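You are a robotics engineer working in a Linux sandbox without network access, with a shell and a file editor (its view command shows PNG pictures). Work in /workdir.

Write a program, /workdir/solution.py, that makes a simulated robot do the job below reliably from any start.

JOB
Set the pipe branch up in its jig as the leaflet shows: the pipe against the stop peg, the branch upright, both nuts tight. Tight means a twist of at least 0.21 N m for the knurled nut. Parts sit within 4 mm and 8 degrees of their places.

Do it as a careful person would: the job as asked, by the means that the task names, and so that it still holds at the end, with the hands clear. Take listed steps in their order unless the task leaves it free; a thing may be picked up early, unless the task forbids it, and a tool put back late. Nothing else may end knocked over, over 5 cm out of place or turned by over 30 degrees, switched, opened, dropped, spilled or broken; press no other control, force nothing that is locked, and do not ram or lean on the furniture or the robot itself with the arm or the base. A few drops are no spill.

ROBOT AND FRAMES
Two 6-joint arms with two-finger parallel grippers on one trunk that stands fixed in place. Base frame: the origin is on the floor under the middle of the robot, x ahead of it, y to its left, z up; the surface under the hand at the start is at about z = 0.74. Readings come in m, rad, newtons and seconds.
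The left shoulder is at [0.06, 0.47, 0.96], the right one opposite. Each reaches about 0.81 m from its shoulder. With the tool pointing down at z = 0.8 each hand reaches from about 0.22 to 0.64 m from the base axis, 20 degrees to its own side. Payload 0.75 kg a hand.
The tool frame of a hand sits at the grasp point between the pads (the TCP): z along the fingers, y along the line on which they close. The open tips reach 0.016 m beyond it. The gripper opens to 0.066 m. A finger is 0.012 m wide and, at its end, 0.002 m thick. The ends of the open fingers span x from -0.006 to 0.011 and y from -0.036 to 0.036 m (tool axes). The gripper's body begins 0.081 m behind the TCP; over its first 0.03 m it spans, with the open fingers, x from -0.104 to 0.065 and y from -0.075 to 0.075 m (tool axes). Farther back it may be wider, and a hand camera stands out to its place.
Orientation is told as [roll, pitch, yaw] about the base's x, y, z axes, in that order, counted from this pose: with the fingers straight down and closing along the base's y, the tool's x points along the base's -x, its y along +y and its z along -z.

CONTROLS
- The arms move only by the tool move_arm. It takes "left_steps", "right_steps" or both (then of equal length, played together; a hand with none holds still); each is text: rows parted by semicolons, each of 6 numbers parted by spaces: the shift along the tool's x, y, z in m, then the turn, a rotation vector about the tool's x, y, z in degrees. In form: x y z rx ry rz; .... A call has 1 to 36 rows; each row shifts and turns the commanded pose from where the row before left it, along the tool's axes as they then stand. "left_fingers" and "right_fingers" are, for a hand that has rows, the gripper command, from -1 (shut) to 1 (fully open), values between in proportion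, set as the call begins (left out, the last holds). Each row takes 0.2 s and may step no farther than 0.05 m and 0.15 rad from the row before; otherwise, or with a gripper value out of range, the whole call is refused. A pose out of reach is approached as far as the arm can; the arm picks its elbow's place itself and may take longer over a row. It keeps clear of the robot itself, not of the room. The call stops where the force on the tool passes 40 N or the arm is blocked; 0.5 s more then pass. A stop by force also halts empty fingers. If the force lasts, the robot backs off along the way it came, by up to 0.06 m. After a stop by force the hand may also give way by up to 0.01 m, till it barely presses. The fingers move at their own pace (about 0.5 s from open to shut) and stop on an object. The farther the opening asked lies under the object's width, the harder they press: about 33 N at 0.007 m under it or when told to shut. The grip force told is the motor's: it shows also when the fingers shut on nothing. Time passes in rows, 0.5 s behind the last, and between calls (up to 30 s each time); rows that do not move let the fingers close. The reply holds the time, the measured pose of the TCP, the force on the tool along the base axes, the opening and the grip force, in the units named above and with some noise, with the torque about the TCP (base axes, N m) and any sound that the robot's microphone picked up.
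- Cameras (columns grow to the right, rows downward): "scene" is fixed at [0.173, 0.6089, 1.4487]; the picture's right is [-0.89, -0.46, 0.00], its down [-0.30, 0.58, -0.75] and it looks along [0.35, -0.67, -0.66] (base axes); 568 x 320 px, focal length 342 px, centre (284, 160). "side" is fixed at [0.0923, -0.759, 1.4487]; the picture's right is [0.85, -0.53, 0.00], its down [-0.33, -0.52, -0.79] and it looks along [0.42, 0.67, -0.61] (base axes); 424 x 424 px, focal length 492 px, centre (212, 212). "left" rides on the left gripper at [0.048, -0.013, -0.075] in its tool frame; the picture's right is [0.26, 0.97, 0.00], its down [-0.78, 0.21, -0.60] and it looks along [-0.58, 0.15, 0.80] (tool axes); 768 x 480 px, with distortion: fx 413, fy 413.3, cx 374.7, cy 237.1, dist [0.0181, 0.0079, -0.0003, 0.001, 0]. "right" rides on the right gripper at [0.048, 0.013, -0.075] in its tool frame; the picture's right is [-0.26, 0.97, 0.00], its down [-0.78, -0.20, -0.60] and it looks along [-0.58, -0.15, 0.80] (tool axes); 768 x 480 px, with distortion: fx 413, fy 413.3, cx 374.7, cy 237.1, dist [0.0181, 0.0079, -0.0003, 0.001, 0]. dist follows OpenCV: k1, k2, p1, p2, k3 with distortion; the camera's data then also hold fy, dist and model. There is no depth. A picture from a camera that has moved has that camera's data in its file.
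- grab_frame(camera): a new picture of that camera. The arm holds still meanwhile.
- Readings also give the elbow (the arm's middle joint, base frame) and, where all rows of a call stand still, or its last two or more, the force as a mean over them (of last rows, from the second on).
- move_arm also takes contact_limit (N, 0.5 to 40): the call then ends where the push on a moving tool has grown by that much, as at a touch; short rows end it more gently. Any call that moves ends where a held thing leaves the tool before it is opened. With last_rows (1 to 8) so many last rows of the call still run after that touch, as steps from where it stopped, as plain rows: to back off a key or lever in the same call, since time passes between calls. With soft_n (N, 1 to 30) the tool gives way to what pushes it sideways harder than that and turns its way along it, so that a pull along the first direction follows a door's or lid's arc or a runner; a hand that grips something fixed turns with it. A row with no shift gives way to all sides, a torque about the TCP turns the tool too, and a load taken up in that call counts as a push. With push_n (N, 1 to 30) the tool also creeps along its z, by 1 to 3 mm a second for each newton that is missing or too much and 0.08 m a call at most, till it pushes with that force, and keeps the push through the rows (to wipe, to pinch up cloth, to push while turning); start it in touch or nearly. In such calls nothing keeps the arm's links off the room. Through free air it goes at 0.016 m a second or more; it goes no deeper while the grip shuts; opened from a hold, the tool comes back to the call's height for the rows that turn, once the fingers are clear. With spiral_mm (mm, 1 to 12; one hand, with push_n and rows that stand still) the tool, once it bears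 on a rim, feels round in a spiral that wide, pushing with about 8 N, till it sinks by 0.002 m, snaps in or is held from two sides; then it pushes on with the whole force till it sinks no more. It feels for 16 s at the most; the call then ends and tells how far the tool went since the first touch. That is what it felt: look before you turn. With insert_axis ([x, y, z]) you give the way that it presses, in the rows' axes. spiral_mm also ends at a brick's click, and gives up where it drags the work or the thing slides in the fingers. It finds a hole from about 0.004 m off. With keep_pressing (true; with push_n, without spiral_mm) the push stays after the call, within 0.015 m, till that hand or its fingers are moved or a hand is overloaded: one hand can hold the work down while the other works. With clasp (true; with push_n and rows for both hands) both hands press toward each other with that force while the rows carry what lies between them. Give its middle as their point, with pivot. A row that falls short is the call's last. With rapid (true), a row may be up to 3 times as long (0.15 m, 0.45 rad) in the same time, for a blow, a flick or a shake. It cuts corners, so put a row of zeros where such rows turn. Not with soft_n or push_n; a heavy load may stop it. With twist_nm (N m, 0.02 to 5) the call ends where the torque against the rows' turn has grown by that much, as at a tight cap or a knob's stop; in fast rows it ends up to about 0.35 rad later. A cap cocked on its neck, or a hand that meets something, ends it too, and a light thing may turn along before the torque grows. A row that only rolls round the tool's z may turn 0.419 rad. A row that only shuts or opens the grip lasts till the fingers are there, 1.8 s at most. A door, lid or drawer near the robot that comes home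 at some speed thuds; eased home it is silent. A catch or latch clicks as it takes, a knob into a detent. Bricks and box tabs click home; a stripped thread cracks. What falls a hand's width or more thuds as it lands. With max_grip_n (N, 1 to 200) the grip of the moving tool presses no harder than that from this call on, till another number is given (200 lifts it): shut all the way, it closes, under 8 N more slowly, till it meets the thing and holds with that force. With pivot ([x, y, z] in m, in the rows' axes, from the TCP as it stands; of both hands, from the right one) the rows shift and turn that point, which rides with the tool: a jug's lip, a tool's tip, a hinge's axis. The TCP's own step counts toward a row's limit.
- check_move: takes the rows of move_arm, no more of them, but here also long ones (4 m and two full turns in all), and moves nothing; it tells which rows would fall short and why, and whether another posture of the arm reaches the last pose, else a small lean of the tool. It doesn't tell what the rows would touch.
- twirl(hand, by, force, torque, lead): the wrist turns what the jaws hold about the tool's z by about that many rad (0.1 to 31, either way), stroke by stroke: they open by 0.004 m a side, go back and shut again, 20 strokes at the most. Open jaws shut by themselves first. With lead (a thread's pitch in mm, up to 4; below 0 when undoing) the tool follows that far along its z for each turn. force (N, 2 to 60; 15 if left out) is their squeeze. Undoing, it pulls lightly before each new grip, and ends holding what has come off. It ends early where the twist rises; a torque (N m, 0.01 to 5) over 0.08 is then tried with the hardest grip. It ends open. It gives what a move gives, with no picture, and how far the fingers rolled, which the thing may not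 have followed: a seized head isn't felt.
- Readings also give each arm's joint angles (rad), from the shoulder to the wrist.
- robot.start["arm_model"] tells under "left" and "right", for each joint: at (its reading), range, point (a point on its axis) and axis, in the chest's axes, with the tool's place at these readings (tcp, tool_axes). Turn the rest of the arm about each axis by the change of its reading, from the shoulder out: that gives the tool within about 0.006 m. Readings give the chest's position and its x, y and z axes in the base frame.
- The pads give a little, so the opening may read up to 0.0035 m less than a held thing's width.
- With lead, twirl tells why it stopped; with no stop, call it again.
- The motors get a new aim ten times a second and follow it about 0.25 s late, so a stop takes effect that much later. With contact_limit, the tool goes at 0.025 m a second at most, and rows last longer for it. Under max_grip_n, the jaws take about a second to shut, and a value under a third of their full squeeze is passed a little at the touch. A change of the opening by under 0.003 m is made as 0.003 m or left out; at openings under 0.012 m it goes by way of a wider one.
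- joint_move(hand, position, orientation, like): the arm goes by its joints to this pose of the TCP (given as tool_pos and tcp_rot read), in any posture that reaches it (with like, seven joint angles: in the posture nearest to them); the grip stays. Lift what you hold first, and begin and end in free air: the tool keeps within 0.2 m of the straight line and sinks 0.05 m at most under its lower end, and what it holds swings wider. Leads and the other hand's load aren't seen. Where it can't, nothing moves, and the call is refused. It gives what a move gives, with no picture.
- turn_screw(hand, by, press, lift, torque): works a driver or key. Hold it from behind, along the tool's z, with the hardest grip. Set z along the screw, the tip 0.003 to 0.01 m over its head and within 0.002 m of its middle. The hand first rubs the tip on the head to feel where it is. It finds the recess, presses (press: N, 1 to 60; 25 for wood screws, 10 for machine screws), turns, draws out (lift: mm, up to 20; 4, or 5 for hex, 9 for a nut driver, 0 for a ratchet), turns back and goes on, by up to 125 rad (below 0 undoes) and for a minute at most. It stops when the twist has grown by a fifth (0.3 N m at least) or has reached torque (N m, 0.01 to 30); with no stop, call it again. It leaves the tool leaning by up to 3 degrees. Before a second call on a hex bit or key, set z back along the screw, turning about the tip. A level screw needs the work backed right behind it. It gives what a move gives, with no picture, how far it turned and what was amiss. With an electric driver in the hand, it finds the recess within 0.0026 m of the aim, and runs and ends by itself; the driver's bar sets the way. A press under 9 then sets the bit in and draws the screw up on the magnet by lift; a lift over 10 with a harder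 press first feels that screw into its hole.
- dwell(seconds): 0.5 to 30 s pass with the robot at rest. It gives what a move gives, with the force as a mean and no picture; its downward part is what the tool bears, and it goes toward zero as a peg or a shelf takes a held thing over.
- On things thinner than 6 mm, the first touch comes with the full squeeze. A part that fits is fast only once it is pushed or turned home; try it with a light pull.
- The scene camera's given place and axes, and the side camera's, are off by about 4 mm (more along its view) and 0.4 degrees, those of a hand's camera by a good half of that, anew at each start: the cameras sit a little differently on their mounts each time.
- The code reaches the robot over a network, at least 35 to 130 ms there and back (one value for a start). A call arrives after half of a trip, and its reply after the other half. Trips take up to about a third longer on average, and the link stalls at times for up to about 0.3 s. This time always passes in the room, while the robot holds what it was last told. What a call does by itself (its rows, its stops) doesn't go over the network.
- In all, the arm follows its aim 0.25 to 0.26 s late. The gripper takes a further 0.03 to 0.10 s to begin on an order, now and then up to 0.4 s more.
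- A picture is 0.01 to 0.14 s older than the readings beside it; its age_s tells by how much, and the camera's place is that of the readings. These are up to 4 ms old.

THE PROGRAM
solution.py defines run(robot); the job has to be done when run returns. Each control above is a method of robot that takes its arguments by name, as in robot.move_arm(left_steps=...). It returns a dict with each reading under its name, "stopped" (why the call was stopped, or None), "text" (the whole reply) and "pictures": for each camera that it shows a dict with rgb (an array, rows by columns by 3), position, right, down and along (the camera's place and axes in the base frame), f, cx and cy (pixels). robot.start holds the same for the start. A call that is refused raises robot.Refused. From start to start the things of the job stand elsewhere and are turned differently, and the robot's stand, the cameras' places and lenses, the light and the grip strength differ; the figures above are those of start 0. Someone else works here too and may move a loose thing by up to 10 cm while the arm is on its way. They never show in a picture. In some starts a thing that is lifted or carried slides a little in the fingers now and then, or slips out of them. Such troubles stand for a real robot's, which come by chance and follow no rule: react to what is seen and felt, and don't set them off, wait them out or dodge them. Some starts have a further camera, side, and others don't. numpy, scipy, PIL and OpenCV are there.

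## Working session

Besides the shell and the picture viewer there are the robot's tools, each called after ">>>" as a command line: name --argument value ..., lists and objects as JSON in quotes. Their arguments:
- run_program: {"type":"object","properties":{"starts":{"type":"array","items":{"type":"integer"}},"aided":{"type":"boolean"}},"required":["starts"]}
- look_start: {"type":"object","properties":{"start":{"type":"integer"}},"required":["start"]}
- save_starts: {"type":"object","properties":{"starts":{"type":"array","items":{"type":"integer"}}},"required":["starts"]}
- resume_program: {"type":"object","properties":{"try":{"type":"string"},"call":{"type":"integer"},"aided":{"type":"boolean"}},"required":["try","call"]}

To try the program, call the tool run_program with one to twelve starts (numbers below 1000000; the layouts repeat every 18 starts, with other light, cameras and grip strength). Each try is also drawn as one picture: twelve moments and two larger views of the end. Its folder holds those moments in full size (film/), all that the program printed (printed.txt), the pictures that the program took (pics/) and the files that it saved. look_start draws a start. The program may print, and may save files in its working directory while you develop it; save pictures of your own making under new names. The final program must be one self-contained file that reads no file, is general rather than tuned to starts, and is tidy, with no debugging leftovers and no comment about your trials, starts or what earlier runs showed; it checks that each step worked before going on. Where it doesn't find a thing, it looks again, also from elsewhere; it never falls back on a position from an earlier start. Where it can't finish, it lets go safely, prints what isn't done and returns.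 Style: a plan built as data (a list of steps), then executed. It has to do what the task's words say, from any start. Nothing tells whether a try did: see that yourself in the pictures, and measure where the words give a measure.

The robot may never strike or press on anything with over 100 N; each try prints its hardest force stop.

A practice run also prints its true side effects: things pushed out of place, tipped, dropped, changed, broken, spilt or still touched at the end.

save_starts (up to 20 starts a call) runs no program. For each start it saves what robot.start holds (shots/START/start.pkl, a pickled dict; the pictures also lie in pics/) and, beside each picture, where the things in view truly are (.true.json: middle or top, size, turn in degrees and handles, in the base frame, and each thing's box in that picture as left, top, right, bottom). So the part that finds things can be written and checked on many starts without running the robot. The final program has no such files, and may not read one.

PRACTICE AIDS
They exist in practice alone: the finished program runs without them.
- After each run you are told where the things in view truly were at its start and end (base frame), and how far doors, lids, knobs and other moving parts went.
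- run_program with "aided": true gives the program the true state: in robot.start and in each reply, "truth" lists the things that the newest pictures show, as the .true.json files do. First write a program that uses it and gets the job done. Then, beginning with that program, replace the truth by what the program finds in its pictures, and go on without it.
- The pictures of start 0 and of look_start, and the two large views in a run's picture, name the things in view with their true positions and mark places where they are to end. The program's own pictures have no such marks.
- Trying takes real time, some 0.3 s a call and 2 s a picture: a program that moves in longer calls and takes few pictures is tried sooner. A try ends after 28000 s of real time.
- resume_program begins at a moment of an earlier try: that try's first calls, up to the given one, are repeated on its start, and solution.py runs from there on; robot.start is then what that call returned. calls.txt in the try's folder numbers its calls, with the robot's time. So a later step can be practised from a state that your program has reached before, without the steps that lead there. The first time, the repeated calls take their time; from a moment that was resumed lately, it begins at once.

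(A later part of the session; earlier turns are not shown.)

```bash
cd /workdir; cat dev/dbg.py dev/mk.py dev/s.sh dev/l.sh dev/t28.py dev/ed.py
```

```text
# ---- development harness: logging, checkpoints, resume
import pickle, sys, time, types, traceback, os, io, builtins
np.set_printoptions(precision=1, suppress=True, linewidth=200)
class D: limit = 1e9; n = 0; t = 0; log = None; marks = []; truth = []; depth = 0; fitter = None; t0 = time.time(); reply = None
def L(*a):
    if D.log is None: D.log = open('log.txt', 'w')
    builtins.print(f'{D.n:4d} {D.t:6.1f}', ' ' * D.depth, *a, file=D.log, flush=True)
def print(*a): L('PRINT', *a); builtins.print(*a)
class Rob:
    def __init__(s, r): s.r = r; s.start = r.start; s.Refused = r.Refused
    def __getattr__(s, name):
        f = getattr(s.r, name)
        def call(**k):
            D.n += 1
            if D.n > D.limit: raise RuntimeError('budget')
            out = f(**k); D.t = out.get('time', D.t); D.reply = out
            if name == 'grab_frame': D.truth = out.get('truth') or []; out['pictures'][k['camera']]['n'] = D.n
            if out.get('stopped'): L('STOPPED', out['stopped'])
            if 'sound' in out.get('text', ''): L('SOUND', [l for l in out['text'].splitlines() if 'sound' in l])
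            return out
        return call
def P(a): return f'{a[:3,3]*1e3} h{heading(a)/DEG:.1f} l{lean(a)/DEG:.1f}'
def H(a): return f'{carry(a,PINCH[:3,3])*1e3} tilt{180-lean(a)/DEG:.0f} roll{np.arcsin(a[2,1])/DEG:.0f}'
def wrapm(cls, name, after=None, before=None):
    f = getattr(cls, name)
    def g(self, *a, **k):
        if before:
            m = before(self, *a, **k)
            if m: L(m)
        D.depth += 1
        try: out = f(self, *a, **k)
        except Trouble as e: L(f'!! {name}: {e}'); raise
        finally: D.depth -= 1
        if after:
            m = after(self, out, *a, **k)
            if m: L(m)
        return out
    setattr(cls, name, g)
_vi = View.__init__
def vi(self, arm, data): _vi(self, arm, data); self.n = data.get('n')
View.__init__ = vi
def mark(view, shape, f, label, screens=()):
    back = inverse(view.camera)
    px = trace(view.picture, shape, f.at, [(o, back @ a) for o, a in screens]).pixels
    D.marks.append((view.n, view.arm.name, label, f.support, f.count, px.astype(np.float32), f.at, view.camera, view.opening, view.arm.mount.value))
    return f'[{view.n}] {label} {f.support:.2f}({f.count}) step {f.step[:3]*1e3} {f.step[3:]/DEG}'
wrapm(View, 'check_jig', lambda v, f, screens=(), tries=1: mark(v, JIG, f, 'jig', screens))
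def cp(v, f, part, screens=(), tries=1):
    sd = np.sqrt(np.diag(v.arm.belief.cov[part.guess.index, part.guess.index]))
    return mark(v, part.kind.shape, f, part.kind.name, screens) + f' -> {P(part.at)} sd {sd[:3]*1e3} {sd[3:]/DEG}' + (T(part) if part.kind is NUT else '')
wrapm(View, 'check_part', cp)
wrapm(View, 'check_mount', lambda v, f: None if f.good else f'mount {f.support:.2f}')
wrapm(View, 'discover_jig', lambda v, f, s: f'discover {f.support:.2f}')
def A(arm): return f'{H(arm.hand)} lag {arm.lag*1e3} F {arm.force} w {arm.opening*1e3:.1f}'
def I(v): return ' '.join('%.0f' % x for x in v * 1e3)
_inch = Arm.inch
def inch(a, turns):
    q = a.joints; _inch(a, turns); L(f'inch ({I(turns)})>({I(a.joints - q)}) {A(a)}')
Arm.inch = inch
wrapm(Arm, 'hover', lambda a, o, g, h, *r: f'hover {h*1e3:.0f} over {H(g)} -> {A(a)} miss {I(a.joints_for(g) - a.dip(h) - a.joints)}')
wrapm(Arm, 'circle', lambda a, o, hand, axis, f, l, fi, *r, **k: f'NUT circle {f/DEG:.0f}->{l/DEG:.0f} at {heading(a.hand @ inverse(hand))/DEG:.1f} Mz {a.moment[2]:.2f} {o} {A(a)}')
wrapm(Arm, 'stir', lambda a, o, k, r: f'stir {r*1e3:.1f} -> {A(a)}')
wrapm(Arm, 'glide', lambda a, o, *g, **k: f'glide to {H(g[-1])} -> {A(a)}')
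wrapm(Arm, 'set_fingers', lambda a, o, w: f'fingers {w} grip {D.reply[a.name+"_finger_force"]} -> {A(a)}')
wrapm(Arm, 'creep', lambda a, o, g, key, *r, **k: 'crept %.1f %.1f' % tuple(1e3 * x for x in a.miss(g, key)[:2]))
wrapm(Bench, 'go', lambda b, o, arm, g, *r: f'go {arm.name} {H(g)} -> {A(arm)} q {arm.joints/DEG}')
wrapm(Bench, 'inspect', lambda b, o, part, lead: f'inspected {bool(o)} {P(part.at)} ' + T(part), lambda b, part, lead: f'inspect {part.kind.name} {P(lead)}')
wrapm(Bench, 'survey', lambda b, o, *r: f'surveyed base {P(inverse(b.base.value))} offs {[a.offsets.value/DEG for a in b.arms]}', lambda b, *r: 'survey')
wrapm(Fitter, 'choose', lambda b, o, *r: f'PLAN {o.arm.name} {"final" if o.final else "relay"}{o.end.sweep or ""} c{o.cost:.1f} w{o.width*1e3:.0f} {H(r[0].at@o.grip)} > {H(o.goal@o.grip)} goal {P(o.goal)}' if o else 'PLAN none')
for _n in ('pick', 'bring', 'let_go', 'set_down', 'insert', 'free_hand', 'plumb', 'screw', 'screw_on', 'swivel'):
    wrapm(Fitter, _n, None, lambda b, *r, _n=_n, **k: _n.upper())
wrapm(Fitter, 'sink', lambda b, o, arm, goal, *r, **k: f'SUNK {(arm.load.at-goal)[:3,3]*1e3} Fz {arm.force[2]}', lambda b, *r, **k: 'SINK')
wrapm(Fitter, 'sees_load', lambda b, o, arm, *r: f'load {o} {P(arm.load.at)} ' + T(arm.load))
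wrapm(Fitter, 'sits', lambda b, o, part, step: f'SITS {o} {P(part.at)} ' + T(part))
wrapm(Fitter, 'review', lambda b, o: f'REVIEW {o} ' + ' '.join('%.1f/%.1f' % (p.kind.misfit(p.at, b.steps[n].place)[0]*1e3, p.kind.misfit(p.at, b.steps[n].place)[1]/DEG) for n, p in b.parts.items() if p in b.fitted))
OX = {0:(0,0),1:(5,0),2:(5,5),3:(5,5),4:(5,10),5:(5,10),6:(5,5),7:(0,0),8:(5,5),9:(5,5),10:(5,5),11:(5,5),12:(0,5),13:(0,0),14:(0,0),15:(0,-5),16:(0,0),17:(0,10)}
def T(part):
    if not D.truth: return ''
    o = inverse(D.fitter.base.value)[:3, 3]
    origin = np.array([0.471 + 0.05 * round((o[0] - 0.471) / 0.05), -0.06 + 0.05 * round((o[1] + 0.06) / 0.05), 0.74])
    mid = carry(part.at, part.kind.shape.middle)
    t = min(D.truth, key=lambda t: np.linalg.norm(t['centre'] - origin - mid))
    return f"| truth {t['name']} {(t['centre']-origin)*1e3} err {(mid-t['centre']+origin)*1e3} yaw {t['yaw']} tilt {t['tilt']}"
KINDS = {k.name: k for k in (VEE, PEG, PIPE, SADDLE, STRAP, NUT, BRANCH, FLANGE)}
class Pk(pickle.Pickler):
    def persistent_id(s, o):
        if isinstance(o, Rob): return 'robot'
        if isinstance(o, Kind): return o.name
    def reducer_override(s, o):
        if isinstance(o, Picture):
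            d = {k: v for k, v in o.__dict__.items() if k not in ('slopes', 'colours', 'rgb', 'open_view')}
            return repic, (d, cv2.imencode('.png', o.rgb)[1], cv2.imencode('.png', o.open_view)[1])
        return NotImplemented
def repic(d, rgb, ov):
    p = Picture(dict(rgb=cv2.imdecode(rgb, -1), f=1, cx=0, cy=0, right=[1,0,0], down=[0,1,0], along=[0,0,1], position=[0,0,0]))
    p.__dict__.update(d); p.open_view = cv2.imdecode(ov, -1); return p
class Unpk(pickle.Unpickler):
    def persistent_load(s, k): return s.robot if k == 'robot' else KINDS[k]
    def find_class(s, m, n): return globals()[n] if n in globals() and not m.startswith(('numpy', 'builtins', 'scipy')) else super().find_class(m, n)
D.leads = []
_send = Arm.send
def send(self, path, fingers=None, **o):
    before = self.joints.copy(); out = _send(self, path, fingers, **o)
    D.leads.append((D.n, self.name, sys._getframe(2).f_code.co_name, before, np.array(path), self.joints.copy(), self.command, self.force, self.moment, self.load.kind.name if self.load else None))
    return out
Arm.send = send
wrapm(Arm, 'settle', lambda a, o: f'settle -> {A(a)}')
def checkpoint(fitter, k):
    pickle.dump(D.leads, open('leads.pkl', 'wb'))
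    m = types.ModuleType(__name__); m.__dict__.update(globals()); sys.modules[__name__] = m
    with open(f'state{k}.pkl', 'wb') as f: Pk(f).dump((fitter, k, D.n))
    pickle.dump(D.marks, open('marks.pkl', 'wb'))
def restore(path, robot):
    u = Unpk(open(path, 'rb')); u.robot = robot; return u.load()
RESUME = None; BUDGET = 450; UPTO = 99; EXTRA = None
_do = Fitter.do
class Enough(BaseException): pass
def do(self, step, early=False):
    k = [s.name for s in PLAN].index(step.name)
    D.fitter = self
    if k >= UPTO and not early: raise Enough
    if not early: checkpoint(self, k)
    D.limit = D.n + BUDGET
    L(f'===== STEP {k} {step.name} (real {time.time()-D.t0:.0f} s, cpu {time.process_time():.0f} s)')
    try: _do(self, step, early)
    finally: D.limit = D.n + 40
Fitter.do = do
_run = run
def run(robot):
    robot = Rob(robot)
    try:
        if RESUME:
            fitter, k, D.n = restore(RESUME, robot); D.fitter = fitter
            if EXTRA: EXTRA(fitter)
            else:
                fitter.steps = {s.name: s for s in PLAN}
                for step in PLAN[k:]: fitter.do(step)
                fitter.review(); fitter.withdraw()
        else: _run(robot)
        L('END')
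    except Enough: L('ENOUGH'); checkpoint(D.fitter, UPTO)
    except Exception as e:
        L('CRASH', traceback.format_exc()); builtins.print('crash', repr(e))
    pickle.dump(D.marks, open('marks.pkl', 'wb')); pickle.dump(D.leads, open('leads.pkl', 'wb'))
    L(f'real {time.time()-D.t0:.0f} s, cpu {time.process_time():.0f} s')
#!/usr/bin/env python
"""mk.py [extra files or NAME=VALUE ...]: builds solution.py from src plus extra dev files / settings"""
import sys,glob
code=''.join(open(f).read() for f in sorted(glob.glob('/workdir/src/*.py')))
for f in sys.argv[1:]: code+='\n\n'+(f if '=' in f else open(f).read())+'\n'
open('/workdir/solution.py','w').write(code)
compile(code,'solution.py','exec')
print(len(code.splitlines()),'lines')
#!/bin/bash
# s.sh RUNGLOB [first step] : key lines of logs
for d in /workdir/runs/$1*; do echo "#### $(basename $d)"; sed -n "/STEP ${2:-}/,\$p" $d/log.txt | grep -E 'STEP|PLAN|!!|SUNK|SITS|CRASH|SOUND|inspected False|PRINT|Error|END|ENOUGH|survey$|REVIEW|SCREW_ON' | sed -E 's/ +/ /g; s/\[ /[/g; s/^ ?([0-9]+) [0-9.]+ /\1 /; s/ goal .*//; s/ \(real.*//; s/===== //; s/\| truth [a-z ]*/T/; s/ err \[[^]]*\]//; s/; the commanded.*//' | awk '{if($2=="!!"){if($1==p)next;p=$1} print}' | cut -c1-130; tail -1 $d/log.txt; done
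#!/bin/bash
# l.sh RUN from to [width]
awk -v a=$2 -v b=$3 '$1>=a && $1<=b' /workdir/runs/$1*/log.txt | sed -E 's/ +/ /g; s/\[ /[/g; s/ \]/]/g; s/^ ?([0-9]+) [0-9.]+ /\1 /; s/ sd \[[^]]*\] \[[^]]*\]//' | grep -v 'jig 0.00(0)' | cut -c1-${4:-150}
"""t28.py layouts… : chains for tumbled parts"""
from t18 import *
import re
keep=Ground.of_views;rng=np.random.default_rng(1)
for n in map(int,sys.argv[1:]):
    Ground.of_views=keep
    b,P=bench(n);Ground.of_views=lambda *a,**k:Ground.of_bodies([]);b.jig=b.jig.plus(shelf(b))
    for step in PLAN:
        k,at=[(k,at) for k,at in P if K[k] is step.kind][0];P=[x for x in P if x[1] is not at]
        b.clutter=b.clutter.without((step.kind.shape,at));p=Part(step.kind,b.belief)
        for rest in step.kind.rests[1:]:
            p.guess.value=shift(*at[:2,3])@rot_z(rng.uniform(0,7))@shift(*-carry(rest,step.kind.shape.middle)[:2])@rest;t=time.time()
            print(n,step.name,'L%.0f'%(lean(rest)/DEG),re.sub(r' s\d+| w\d+','',chain(b,p,step)[1]),'%.0fs'%(time.time()-t),flush=True)
        p.guess.value=step.place;b.parts[step.name]=p;b.fitted.append(p);b.jig=b.jig.plus(built_up([step]))
def sub(path, a, b, count=1):
    path='/workdir/'+path;s=open(path).read(); assert a in s, (path, a); open(path,'w').write(s.replace(a,b,count))
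def cut(path, start, end, new):
    path='/workdir/'+path;s=open(path).read(); i=s.index(start); j=s.index(end,i) if end else len(s); open(path,'w').write(s[:i]+new+s[j:])
```

```bash
cd /workdir; export OMP_NUM_THREADS=1; python dev/mk.py dev/dbg.py BUDGET=450; cp -r src dev/src_034
```

```text
2349 lines
```

>>> run_program --starts '[22,24,28,29,30,32]' --aided true

```text
start 22: the program ran to its end; ended at 96 s after 48 calls; force stops 0; side effects: pj vee1 is still touched; picture: runs/034_start22/film.png
truly, at the start (base frame, m): vee block middle [0.721, -0.331, 0.757], turned 16.0 degrees; clamp strap middle [0.715, -0.441, 0.745], turned 7.0 degrees; vee block middle [0.583, -0.326, 0.757], turned -111.0 degrees; clamp strap middle [0.65, -0.155, 0.745], turned -6.0 degrees; drilled pipe middle [0.399, -0.197, 0.761], turned -94.0 degrees; stop peg middle [0.582, 0.249, 0.771], turned 114.0 degrees; branch saddle middle [0.52, 0.267, 0.755], turned -113.0 degrees; short branch pipe middle [0.647, 0.131, 0.77], turned 41.0 degrees; pipe flange middle [0.369, 0.103, 0.749], turned -81.0 degrees; knurled nut middle [0.578, 0.315, 0.748], turned 175.0 degrees; knurled nut middle [0.348, 0.286, 0.748], turned -87.0 degrees; keeper bar middle [0.481, -0.95, 0.744], turned -90.0 degrees; new roller middle [0.551, -0.92, 0.747], turned -90.0 degrees; scrap tray middle [0.531, -0.5, 0.754], turned -90.0 degrees
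truly, at the end (base frame, m): vee block middle [0.721, -0.331, 0.757], turned 16.0 degrees; clamp strap middle [0.715, -0.441, 0.745], turned 7.0 degrees; vee block middle [0.583, -0.325, 0.797], turned -110.0 degrees; clamp strap middle [0.65, -0.155, 0.745], turned -6.0 degrees; drilled pipe middle [0.399, -0.197, 0.761], turned -94.0 degrees; stop peg middle [0.582, 0.249, 0.771], turned 114.0 degrees; branch saddle middle [0.52, 0.267, 0.755], turned -113.0 degrees; short branch pipe middle [0.647, 0.131, 0.77], turned 41.0 degrees; pipe flange middle [0.369, 0.103, 0.749], turned -81.0 degrees; knurled nut middle [0.578, 0.315, 0.748], turned 175.0 degrees; knurled nut middle [0.348, 0.286, 0.748], turned -87.0 degrees; scrap tray middle [0.531, -0.5, 0.754], turned -90.0 degrees; square tube leg middle [0.515, 0.54, 0.795], turned -90.0 degrees
crash TypeError("'float' object is not subscriptable")

start 24: the program ran to its end; ended at 97 s after 49 calls; force stops 0; side effects: pj vee0 is still touched; picture: runs/034_start24/film.png
truly, at the start (base frame, m): vee block middle [0.424, -0.202, 0.757], turned -101.0 degrees; clamp strap middle [0.667, -0.277, 0.745], turned 60.0 degrees; vee block middle [0.398, -0.052, 0.757], turned 118.0 degrees; clamp strap middle [0.616, -0.361, 0.745], turned 68.0 degrees; drilled pipe middle [0.44, -0.422, 0.762], turned 91.0 degrees; stop peg middle [0.556, 0.192, 0.771], turned -25.0 degrees; branch saddle middle [0.654, 0.151, 0.755], turned -167.0 degrees; short branch pipe middle [0.495, 0.227, 0.77], turned 47.0 degrees; pipe flange middle [0.398, 0.078, 0.749], turned 82.0 degrees; knurled nut middle [0.329, 0.047, 0.748], turned 135.0 degrees; knurled nut middle [0.52, 0.316, 0.748],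 turned 11.0 degrees
truly, at the end (base frame, m): vee block middle [0.424, -0.202, 0.798], turned -101.0 degrees; clamp strap middle [0.667, -0.277, 0.745], turned 60.0 degrees; vee block middle [0.398, -0.052, 0.757], turned 118.0 degrees; clamp strap middle [0.616, -0.361, 0.745], turned 68.0 degrees; drilled pipe middle [0.44, -0.422, 0.762], turned 91.0 degrees; stop peg middle [0.556, 0.192, 0.771], turned -25.0 degrees; branch saddle middle [0.654, 0.151, 0.755], turned -167.0 degrees; short branch pipe middle [0.495, 0.227, 0.77], turned 47.0 degrees; pipe flange middle [0.398, 0.078, 0.749], turned 82.0 degrees; knurled nut middle [0.329, 0.047, 0.748], turned 135.0 degrees; knurled nut middle [0.52, 0.316, 0.748], turned 11.0 degrees; scrap tray middle [0.531, -0.55, 0.754], turned -90.0 degrees; square tube leg middle [0.515, 0.49, 0.795], turned -90.0 degrees
crash TypeError("'float' object is not subscriptable")

start 28: the program ran to its end; ended at 98 s after 49 calls; force stops 0; side effects: pj vee0 is still touched; picture: runs/034_start28/film.png
truly, at the start (base frame, m): vee block middle [0.33, -0.11, 0.757], turned 53.0 degrees; clamp strap middle [0.669, -0.294, 0.745], turned -170.0 degrees; vee block middle [0.304, -0.32, 0.757], turned -170.0 degrees; clamp strap middle [0.57, -0.449, 0.745], turned -101.0 degrees; drilled pipe middle [0.58, -0.35, 0.767], turned -87.0 degrees; stop peg middle [0.582, 0.258, 0.771], turned -36.0 degrees; branch saddle middle [0.317, 0.269, 0.755], turned -109.0 degrees; short branch pipe middle [0.656, 0.162, 0.77], turned 156.0 degrees; pipe flange middle [0.479, 0.257, 0.749], turned 33.0 degrees; knurled nut middle [0.343, 0.065, 0.748], turned 130.0 degrees; knurled nut middle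 [0.519, 0.36, 0.748], turned 132.0 degrees
truly, at the end (base frame, m): vee block middle [0.33, -0.112, 0.795], turned 53.0 degrees; clamp strap middle [0.669, -0.294, 0.745], turned -170.0 degrees; vee block middle [0.304, -0.32, 0.757], turned -170.0 degrees; clamp strap middle [0.57, -0.449, 0.745], turned -101.0 degrees; drilled pipe middle [0.58, -0.35, 0.767], turned -87.0 degrees; stop peg middle [0.582, 0.258, 0.771], turned -36.0 degrees; branch saddle middle [0.317, 0.269, 0.755], turned -109.0 degrees; short branch pipe middle [0.656, 0.162, 0.77], turned 156.0 degrees; pipe flange middle [0.479, 0.257, 0.749], turned 33.0 degrees; knurled nut middle [0.343, 0.065, 0.748], turned 130.0 degrees; knurled nut middle [0.519, 0.36, 0.748], turned 132.0 degrees; square tube leg middle [0.515, 0.49, 0.795], turned -90.0 degrees
crash TypeError("'float' object is not subscriptable")

start 29: the program ran to its end; ended at 103 s after 48 calls; force stops 0; side effects: pj vee1 is still touched; picture: runs/034_start29/film.png
truly, at the start (base frame, m): vee block middle [0.547, -0.273, 0.757], turned 6.0 degrees; clamp strap middle [0.423, -0.17, 0.745], turned -14.0 degrees; vee block middle [0.675, -0.334, 0.757], turned -58.0 degrees; clamp strap middle [0.654, -0.423, 0.745], turned -85.0 degrees; drilled pipe middle [0.456, -0.375, 0.764], turned -170.0 degrees; stop peg middle [0.577, 0.24, 0.771], turned -172.0 degrees; branch saddle middle [0.503, 0.334, 0.755], turned -140.0 degrees; short branch pipe middle [0.519, 0.18, 0.77], turned -177.0 degrees; pipe flange middle [0.387, 0.078, 0.749], turned -151.0 degrees; knurled nut middle [0.33, 0.161, 0.748], turned -159.0 degrees; knurled nut middle [0.34, 0.291, 0.748], turned 35.0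 degrees; scrap tray middle [0.531, -0.55, 0.754], turned -90.0 degrees
truly, at the end (base frame, m): vee block middle [0.547, -0.273, 0.757], turned 6.0 degrees; clamp strap middle [0.423, -0.17, 0.745], turned -14.0 degrees; vee block middle [0.675, -0.334, 0.796], turned -57.0 degrees; clamp strap middle [0.654, -0.423, 0.745], turned -85.0 degrees; drilled pipe middle [0.456, -0.375, 0.764], turned -170.0 degrees; stop peg middle [0.577, 0.24, 0.771], turned -172.0 degrees; branch saddle middle [0.503, 0.334, 0.755], turned -140.0 degrees; short branch pipe middle [0.519, 0.18, 0.77], turned -177.0 degrees; pipe flange middle [0.387, 0.078, 0.749], turned -151.0 degrees; knurled nut middle [0.33, 0.161, 0.748], turned -159.0 degrees; knurled nut middle [0.34, 0.291, 0.748], turned 35.0 degrees; scrap tray middle [0.531, -0.55, 0.754], turned -90.0 degrees; square tube leg middle [0.515, 0.49, 0.795], turned -90.0 degrees; leaflet middle [0.826, 0.035, 0.873], turned -81.0 degrees
crash TypeError("'float' object is not subscriptable")

start 30: the program ran to its end; ended at 98 s after 49 calls; force stops 0; side effects: pj vee1 is still touched; picture: runs/034_start30/film.png
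truly, at the start (base frame, m): vee block middle [0.311, -0.097, 0.757], turned 140.0 degrees; clamp strap middle [0.281, -0.233, 0.745], turned 179.0 degrees; vee block middle [0.692, -0.461, 0.757], turned 95.0 degrees; clamp strap middle [0.574, -0.384, 0.745], turned -110.0 degrees; drilled pipe middle [0.529, -0.316, 0.763], turned 176.0 degrees; stop peg middle [0.479, 0.249, 0.771], turned 95.0 degrees; branch saddle middle [0.705, 0.272, 0.755], turned 18.0 degrees; short branch pipe middle [0.527, 0.203, 0.77], turned -25.0 degrees; pipe flange middle [0.468, 0.317, 0.749], turned 35.0 degrees; knurled nut middle [0.362, 0.162, 0.748], turned 105.0 degrees; knurled nut middle [0.382, 0.269, 0.748], turned 178.0 degrees; square tube leg middle [0.465, 0.49, 0.795], turned -90.0 degrees; square tube leg middle [0.555, 0.49, 0.795], turned -90.0 degrees
truly, at the end (base frame, m): vee block middle [0.311, -0.097, 0.757], turned 140.0 degrees; clamp strap middle [0.281, -0.233, 0.745], turned 179.0 degrees; vee block middle [0.692, -0.463, 0.797], turned 95.0 degrees; clamp strap middle [0.574, -0.384, 0.745], turned -110.0 degrees; drilled pipe middle [0.529, -0.316, 0.763], turned 176.0 degrees; stop peg middle [0.479, 0.249, 0.771], turned 95.0 degrees; branch saddle middle [0.705, 0.272, 0.755], turned 18.0 degrees; short branch pipe middle [0.527, 0.203, 0.77], turned -25.0 degrees; pipe flange middle [0.468, 0.317, 0.749], turned 35.0 degrees; knurled nut middle [0.362, 0.162, 0.748], turned 105.0 degrees; knurled nut middle [0.382, 0.269, 0.748], turned 178.0 degrees; scrap tray middle [0.481, -0.55, 0.754], turned -90.0 degrees; leaflet middle [0.745, -0.81, 0.873], turned -90.0 degrees; square tube leg middle [0.465, 0.49, 0.795], turned -90.0 degrees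; square tube leg middle [0.555, 0.49, 0.795], turned -90.0 degrees; short apron middle [0.52, 0.564, 0.769], turned 0.0 degrees
crash TypeError("'float' object is not subscriptable")

start 32: the program ran to its end; ended at 98 s after 49 calls; force stops 0; side effects: pj vee0 is still touched; picture: runs/034_start32/film.png
truly, at the start (base frame, m): vee block middle [0.578, -0.235, 0.757], turned -64.0 degrees; clamp strap middle [0.618, -0.372, 0.745], turned -120.0 degrees; vee block middle [0.346, -0.206, 0.757], turned 138.0 degrees; clamp strap middle [0.482, -0.295, 0.745], turned -147.0 degrees; drilled pipe middle [0.517, -0.387, 0.768], turned 22.0 degrees; stop peg middle [0.572, 0.158, 0.771], turned -7.0 degrees; branch saddle middle [0.631, 0.291, 0.755], turned -57.0 degrees; short branch pipe middle [0.625, 0.078, 0.77], turned -18.0 degrees; pipe flange middle [0.324, -0.079, 0.749], turned 73.0 degrees; knurled nut middle [0.436, 0.195, 0.748], turned -63.0 degrees; knurled nut middle [0.495, 0.23, 0.748], turned 36.0 degrees
truly, at the end (base frame, m): vee block middle [0.578, -0.236, 0.796], turned -64.0 degrees; clamp strap middle [0.618, -0.372, 0.745], turned -120.0 degrees; vee block middle [0.346, -0.206, 0.757], turned 138.0 degrees; clamp strap middle [0.482, -0.295, 0.745], turned -147.0 degrees; drilled pipe middle [0.517, -0.387, 0.768], turned 22.0 degrees; stop peg middle [0.572, 0.158, 0.771], turned -7.0 degrees; branch saddle middle [0.631, 0.291, 0.755], turned -57.0 degrees; short branch pipe middle [0.625, 0.078, 0.77], turned -18.0 degrees; pipe flange middle [0.324, -0.079, 0.749], turned 73.0 degrees; knurled nut middle [0.436, 0.195, 0.748], turned -63.0 degrees; knurled nut middle [0.495, 0.23,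 0.748], turned 36.0 degrees; leaflet middle [0.791, -0.055, 0.873], turned -83.0 degrees; square tube leg middle [0.465, 0.44, 0.795], turned -90.0 degrees; scrap tray middle [0.481, -0.6, 0.754], turned -90.0 degrees; square tube leg middle [0.345, 0.745, 0.795], turned -90.0 degrees; short apron middle [0.52, 0.514, 0.769], turned 0.0 degrees
crash TypeError("'float' object is not subscriptable")
```

```bash
cd /workdir; export OMP_NUM_THREADS=1; grep -A12 CRASH runs/034_start22/log.txt | tail -5; sed -i "s/f'glide to {H(g\[-1\])}/f'glide to {H(g[0])}/" dev/dbg.py; grep -n "wrapm(" dev/dbg.py | cut -c1-150 | sed -n 1,40p; python dev/mk.py dev/dbg.py BUDGET=450
```

```text
    try: _do(self, step, early)
         ~~~^^^^^^^^^^^^^^^^^^^
  File "solution.py", line 2110, in do
    if not self.advance(part, step, shunned, early):
           ~~~~~~~~~~~~^^^^^^^^^^^^^^^^^^^^^^^^^^^^
24:def wrapm(cls, name, after=None, before=None):
47:wrapm(View, 'check_jig', lambda v, f, screens=(), tries=1: mark(v, JIG, f, 'jig', screens))
51:wrapm(View, 'check_part', cp)
52:wrapm(View, 'check_mount', lambda v, f: None if f.good else f'mount {f.support:.2f}')
53:wrapm(View, 'discover_jig', lambda v, f, s: f'discover {f.support:.2f}')
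60:wrapm(Arm, 'hover', lambda a, o, g, h, *r: f'hover {h*1e3:.0f} over {H(g)} -> {A(a)} miss {I(a.joints_for(g) - a.dip(h) - a.joints)}')
61:wrapm(Arm, 'circle', lambda a, o, hand, axis, f, l, fi, *r, **k: f'NUT circle {f/DEG:.0f}->{l/DEG:.0f} at {heading(a.hand @ inverse(hand))/DEG:.1f}
62:wrapm(Arm, 'stir', lambda a, o, k, r: f'stir {r*1e3:.1f} -> {A(a)}')
63:wrapm(Arm, 'glide', lambda a, o, *g, **k: f'glide to {H(g[0])} -> {A(a)}')
64:wrapm(Arm, 'set_fingers', lambda a, o, w: f'fingers {w} grip {D.reply[a.name+"_finger_force"]} -> {A(a)}')
65:wrapm(Arm, 'creep', lambda a, o, g, key, *r, **k: 'crept %.1f %.1f' % tuple(1e3 * x for x in a.miss(g, key)[:2]))
66:wrapm(Bench, 'go', lambda b, o, arm, g, *r: f'go {arm.name} {H(g)} -> {A(arm)} q {arm.joints/DEG}')
67:wrapm(Bench, 'inspect', lambda b, o, part, lead: f'inspected {bool(o)} {P(part.at)} ' + T(part), lambda b, part, lead: f'inspect {part.kind.name} {
68:wrapm(Bench, 'survey', lambda b, o, *r: f'surveyed base {P(inverse(b.base.value))} offs {[a.offsets.value/DEG for a in b.arms]}', lambda b, *r: 'su
69:wrapm(Fitter, 'choose', lambda b, o, *r: f'PLAN {o.arm.name} {"final" if o.final else "relay"}{o.end.sweep or ""} c{o.cost:.1f} w{o.width*1e3:.0f} 
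71:    wrapm(Fitter, _n, None, lambda b, *r, _n=_n, **k: _n.upper())
72:wrapm(Fitter, 'sink', lambda b, o, arm, goal, *r, **k: f'SUNK {(arm.load.at-goal)[:3,3]*1e3} Fz {arm.force[2]}', lambda b, *r, **k: 'SINK')
73:wrapm(Fitter, 'sees_load', lambda b, o, arm, *r: f'load {o} {P(arm.load.at)} ' + T(arm.load))
74:wrapm(Fitter, 'sits', lambda b, o, part, step: f'SITS {o} {P(part.at)} ' + T(part))
75:wrapm(Fitter, 'review', lambda b, o: f'REVIEW {o} ' + ' '.join('%.1f/%.1f' % (p.kind.misfit(p.at, b.steps[n].place)[0]*1e3, p.kind.misfit(p.at, b.s
107:wrapm(Arm, 'settle', lambda a, o: f'settle -> {A(a)}')
2349 lines
```

```bash
cd /workdir; grep -A40 CRASH runs/034_start22/log.txt | tail -12
```

```text
  File "solution.py", line 2263, in <lambda>
    wrapm(Arm, 'glide', lambda a, o, *g, **k: f'glide to {H(g[-1])} -> {A(a)}')
                                                          ~^^^^^^^
  File "solution.py", line 2223, in H
    def H(a): return f'{carry(a,PINCH[:3,3])*1e3} tilt{180-lean(a)/DEG:.0f} roll{np.arcsin(a[2,1])/DEG:.0f}'
                        ~~~~~^^^^^^^^^^^^^^^
  File "solution.py", line 61, in carry
    return np.asarray(points, float) @ a[:3, :3].T + a[:3, 3]
                                       ~^^^^^^^^
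TypeError: 'float' object is not subscriptable

  48   95.6  real 133 s, cpu 34 s
```

>>> run_program --starts '[22,24,28,29,30,32]' --aided true

```text
start 22: the program ran to its end; ended at 1666 s after 755 calls; force stops 0; side effects: none; picture: runs/035_start22/film.png
truly, at the start (base frame, m): vee block middle [0.721, -0.331, 0.757], turned 16.0 degrees; clamp strap middle [0.715, -0.441, 0.745], turned 7.0 degrees; vee block middle [0.583, -0.326, 0.757], turned -111.0 degrees; clamp strap middle [0.65, -0.155, 0.745], turned -6.0 degrees; drilled pipe middle [0.399, -0.197, 0.761], turned -94.0 degrees; stop peg middle [0.582, 0.249, 0.771], turned 114.0 degrees; branch saddle middle [0.52, 0.267, 0.755], turned -113.0 degrees; short branch pipe middle [0.647, 0.131, 0.77], turned 41.0 degrees; pipe flange middle [0.369, 0.103, 0.749], turned -81.0 degrees; knurled nut middle [0.578, 0.315, 0.748], turned 175.0 degrees; knurled nut middle [0.348, 0.286, 0.748], turned -87.0 degrees; keeper bar middle [0.481, -0.95, 0.744], turned -90.0 degrees; new roller middle [0.551, -0.92, 0.747], turned -90.0 degrees; scrap tray middle [0.531, -0.5, 0.754], turned -90.0 degrees
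truly, at the end (base frame, m): vee block middle [0.521, 0.138, 0.773], turned 90.0 degrees; clamp strap middle [0.555, 0.099, 0.824], turned -90.0 degrees; vee block middle [0.521, -0.058, 0.773], turned -90.0 degrees; clamp strap middle [0.555, -0.02, 0.824], turned -89.0 degrees; drilled pipe middle [0.521, 0.04, 0.798], turned -90.0 degrees; stop peg middle [0.521, -0.089, 0.773], turned 55.0 degrees; branch saddle middle [0.521, 0.041, 0.826], turned -89.0 degrees; short branch pipe middle [0.522, 0.04, 0.857], turned 114.0 degrees; pipe flange middle [0.522, 0.041, 0.884], turned 0.0 degrees; knurled nut middle [0.557, -0.02, 0.837], turned 134.0 degrees; knurled nut middle [0.557, 0.1, 0.837], turned -24.0 degrees; square tube leg middle [0.515, 0.54, 0.795], turned -90.0 degrees; scrap tray middle [0.531, -0.5, 0.754], turned -90.0 degrees
Not done: branch pipe.

start 24: the program ran to its end; ended at 1652 s after 768 calls; force stops 0; side effects: none; picture: runs/035_start24/film.png
truly, at the start (base frame, m): vee block middle [0.424, -0.202, 0.757], turned -101.0 degrees; clamp strap middle [0.667, -0.277, 0.745], turned 60.0 degrees; vee block middle [0.398, -0.052, 0.757], turned 118.0 degrees; clamp strap middle [0.616, -0.361, 0.745], turned 68.0 degrees; drilled pipe middle [0.44, -0.422, 0.762], turned 91.0 degrees; stop peg middle [0.556, 0.192, 0.771], turned -25.0 degrees; branch saddle middle [0.654, 0.151, 0.755], turned -167.0 degrees; short branch pipe middle [0.495, 0.227, 0.77], turned 47.0 degrees; pipe flange middle [0.398, 0.078, 0.749], turned 82.0 degrees; knurled nut middle [0.329, 0.047, 0.748], turned 135.0 degrees; knurled nut middle [0.52, 0.316, 0.748], turned 11.0 degrees
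truly, at the end (base frame, m): vee block middle [0.521, -0.108, 0.773], turned -90.0 degrees; clamp strap middle [0.555, -0.07, 0.824], turned -90.0 degrees; vee block middle [0.521, 0.088, 0.773], turned 90.0 degrees; clamp strap middle [0.555, 0.049, 0.824], turned -89.0 degrees; drilled pipe middle [0.521, -0.012, 0.798], turned -90.0 degrees; stop peg middle [0.521, -0.139, 0.773], turned -11.0 degrees; branch saddle middle [0.521, -0.012, 0.826], turned -91.0 degrees; short branch pipe middle [0.521, -0.012, 0.857], turned 3.0 degrees; pipe flange middle [0.521, -0.012, 0.884], turned 0.0 degrees; knurled nut middle [0.557, -0.07, 0.837], turned 138.0 degrees; knurled nut middle [0.557, 0.05, 0.837], turned 59.0 degrees; square tube leg middle [0.515, 0.49, 0.795], turned -90.0 degrees
The pipe branch is set up in its jig.

start 28: the program ran to its end; ended at 1700 s after 806 calls; force stops 0; side effects: none; picture: runs/035_start28/film.png
truly, at the start (base frame, m): vee block middle [0.33, -0.11, 0.757], turned 53.0 degrees; clamp strap middle [0.669, -0.294, 0.745], turned -170.0 degrees; vee block middle [0.304, -0.32, 0.757], turned -170.0 degrees; clamp strap middle [0.57, -0.449, 0.745], turned -101.0 degrees; drilled pipe middle [0.58, -0.35, 0.767], turned -87.0 degrees; stop peg middle [0.582, 0.258, 0.771], turned -36.0 degrees; branch saddle middle [0.317, 0.269, 0.755], turned -109.0 degrees; short branch pipe middle [0.656, 0.162, 0.77], turned 156.0 degrees; pipe flange middle [0.479, 0.257, 0.749], turned 33.0 degrees; knurled nut middle [0.343, 0.065, 0.748], turned 130.0 degrees; knurled nut middle [0.519, 0.36, 0.748], turned 132.0 degrees
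truly, at the end (base frame, m): vee block middle [0.521, -0.108, 0.773], turned -90.0 degrees; clamp strap middle [0.555, -0.069, 0.824], turned -91.0 degrees; vee block middle [0.521, 0.088, 0.773], turned -90.0 degrees; clamp strap middle [0.555, 0.049, 0.824], turned 90.0 degrees; drilled pipe middle [0.521, -0.008, 0.798], turned -90.0 degrees; stop peg middle [0.521, -0.139, 0.773], turned -34.0 degrees; branch saddle middle [0.521, -0.009, 0.826], turned 90.0 degrees; short branch pipe middle [0.522, -0.009, 0.857], turned 129.0 degrees; pipe flange middle [0.522, -0.009, 0.884], turned 90.0 degrees; knurled nut middle [0.557, -0.07, 0.837], turned 133.0 degrees; knurled nut middle [0.557, 0.05, 0.837], turned -90.0 degrees; square tube leg middle [0.515, 0.49, 0.795], turned -90.0 degrees; scrap tray middle [0.531, -0.55, 0.754], turned -90.0 degrees
The pipe branch is set up in its jig.

start 29: the program ran to its end; ended at 1610 s after 733 calls; force stops 0; side effects: none; picture: runs/035_start29/film.png
truly, at the start (base frame, m): vee block middle [0.547, -0.273, 0.757], turned 6.0 degrees; clamp strap middle [0.423, -0.17, 0.745], turned -14.0 degrees; vee block middle [0.675, -0.334, 0.757], turned -58.0 degrees; clamp strap middle [0.654, -0.423, 0.745], turned -85.0 degrees; drilled pipe middle [0.456, -0.375, 0.764], turned -170.0 degrees; stop peg middle [0.577, 0.24, 0.771], turned -172.0 degrees; branch saddle middle [0.503, 0.334, 0.755], turned -140.0 degrees; short branch pipe middle [0.519, 0.18, 0.77], turned -177.0 degrees; pipe flange middle [0.387, 0.078, 0.749], turned -151.0 degrees; knurled nut middle [0.33, 0.161, 0.748], turned -159.0 degrees; knurled nut middle [0.34, 0.291, 0.748], turned 35.0 degrees; scrap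 tray middle [0.531, -0.55, 0.754], turned -90.0 degrees
truly, at the end (base frame, m): vee block middle [0.521, 0.088, 0.773], turned 90.0 degrees; clamp strap middle [0.555, -0.069, 0.824], turned -90.0 degrees; vee block middle [0.521, -0.108, 0.773], turned -90.0 degrees; clamp strap middle [0.555, 0.049, 0.824], turned -89.0 degrees; drilled pipe middle [0.521, -0.011, 0.798], turned -90.0 degrees; stop peg middle [0.521, -0.139, 0.773], turned -169.0 degrees; branch saddle middle [0.521, -0.011, 0.826], turned -90.0 degrees; short branch pipe middle [0.522, -0.01, 0.857], turned -165.0 degrees; pipe flange middle [0.521, -0.01, 0.884], turned 180.0 degrees; knurled nut middle [0.557, -0.07, 0.837], turned -139.0 degrees; knurled nut middle [0.557, 0.05, 0.837], turned -2.0 degrees; square tube leg middle [0.515, 0.49, 0.795], turned -90.0 degrees
Not done: branch pipe.

start 30: the program ran to its end; ended at 1461 s after 681 calls; force stops 0; side effects: none; picture: runs/035_start30/film.png
truly, at the start (base frame, m): vee block middle [0.311, -0.097, 0.757], turned 140.0 degrees; clamp strap middle [0.281, -0.233, 0.745], turned 179.0 degrees; vee block middle [0.692, -0.461, 0.757], turned 95.0 degrees; clamp strap middle [0.574, -0.384, 0.745], turned -110.0 degrees; drilled pipe middle [0.529, -0.316, 0.763], turned 176.0 degrees; stop peg middle [0.479, 0.249, 0.771], turned 95.0 degrees; branch saddle middle [0.705, 0.272, 0.755], turned 18.0 degrees; short branch pipe middle [0.527, 0.203, 0.77], turned -25.0 degrees; pipe flange middle [0.468, 0.317, 0.749], turned 35.0 degrees; knurled nut middle [0.362, 0.162, 0.748], turned 105.0 degrees; knurled nut middle [0.382, 0.269, 0.748], turned 178.0 degrees; square tube leg middle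 [0.465, 0.49, 0.795], turned -90.0 degrees; square tube leg middle [0.555, 0.49, 0.795], turned -90.0 degrees
truly, at the end (base frame, m): vee block middle [0.471, 0.088, 0.773], turned 90.0 degrees; clamp strap middle [0.505, 0.05, 0.824], turned -90.0 degrees; vee block middle [0.471, -0.108, 0.773], turned 90.0 degrees; clamp strap middle [0.504, -0.069, 0.824], turned -90.0 degrees; drilled pipe middle [0.471, -0.011, 0.798], turned 90.0 degrees; stop peg middle [0.471, -0.139, 0.773], turned 96.0 degrees; branch saddle middle [0.471, -0.011, 0.826], turned -91.0 degrees; short branch pipe middle [0.471, -0.011, 0.857], turned -38.0 degrees; pipe flange middle [0.471, -0.012, 0.884], turned -90.0 degrees; knurled nut middle [0.507, -0.07, 0.837], turned 71.0 degrees; knurled nut middle [0.507, 0.05, 0.837], turned -128.0 degrees; square tube leg middle [0.465, 0.49, 0.795], turned -90.0 degrees; scrap tray middle [0.481, -0.55, 0.754], turned -90.0 degrees; square tube leg middle [0.555, 0.49, 0.795], turned -90.0 degrees; short apron middle [0.52, 0.564, 0.769], turned 0.0 degrees; cross rib middle [0.52, 0.598, 0.769], turned 0.0 degrees
The pipe branch is set up in its jig.

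start 32: the program ran to its end; ended at 1740 s after 872 calls; force stops 0; side effects: none; picture: runs/035_start32/film.png
truly, at the start (base frame, m): vee block middle [0.578, -0.235, 0.757], turned -64.0 degrees; clamp strap middle [0.618, -0.372, 0.745], turned -120.0 degrees; vee block middle [0.346, -0.206, 0.757], turned 138.0 degrees; clamp strap middle [0.482, -0.295, 0.745], turned -147.0 degrees; drilled pipe middle [0.517, -0.387, 0.768], turned 22.0 degrees; stop peg middle [0.572, 0.158, 0.771], turned -7.0 degrees; branch saddle middle [0.631, 0.291, 0.755], turned -57.0 degrees; short branch pipe middle [0.625, 0.078, 0.77], turned -18.0 degrees; pipe flange middle [0.324, -0.079, 0.749], turned 73.0 degrees; knurled nut middle [0.436, 0.195, 0.748], turned -63.0 degrees; knurled nut middle [0.495, 0.23, 0.748], turned 36.0 degrees
truly, at the end (base frame, m): vee block middle [0.471, -0.158, 0.773], turned -90.0 degrees; clamp strap middle [0.505, 0.0, 0.824], turned -90.0 degrees; vee block middle [0.471, 0.038, 0.773], turned -90.0 degrees; clamp strap middle [0.505, -0.12, 0.824], turned -90.0 degrees; drilled pipe middle [0.471, -0.06, 0.798], turned 90.0 degrees; stop peg middle [0.471, -0.189, 0.773], turned -8.0 degrees; branch saddle middle [0.471, -0.06, 0.826], turned -90.0 degrees; short branch pipe middle [0.471, -0.06, 0.857], turned -28.0 degrees; pipe flange middle [0.471, -0.06, 0.884], turned 90.0 degrees; knurled nut middle [0.507, -0.12, 0.837], turned -88.0 degrees; knurled nut middle [0.507, 0.0, 0.837], turned 73.0 degrees; square tube leg middle [0.465, 0.44, 0.795], turned -90.0 degrees; square tube leg middle [0.345, 0.745, 0.795], turned -90.0 degrees; short apron middle [0.52, 0.514, 0.769], turned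 0.0 degrees; cross rib middle [0.52, 0.548, 0.769], turned 0.0 degrees; square tube leg middle [0.555, 0.44, 0.795], turned -90.0 degrees
Not done: branch pipe.
```

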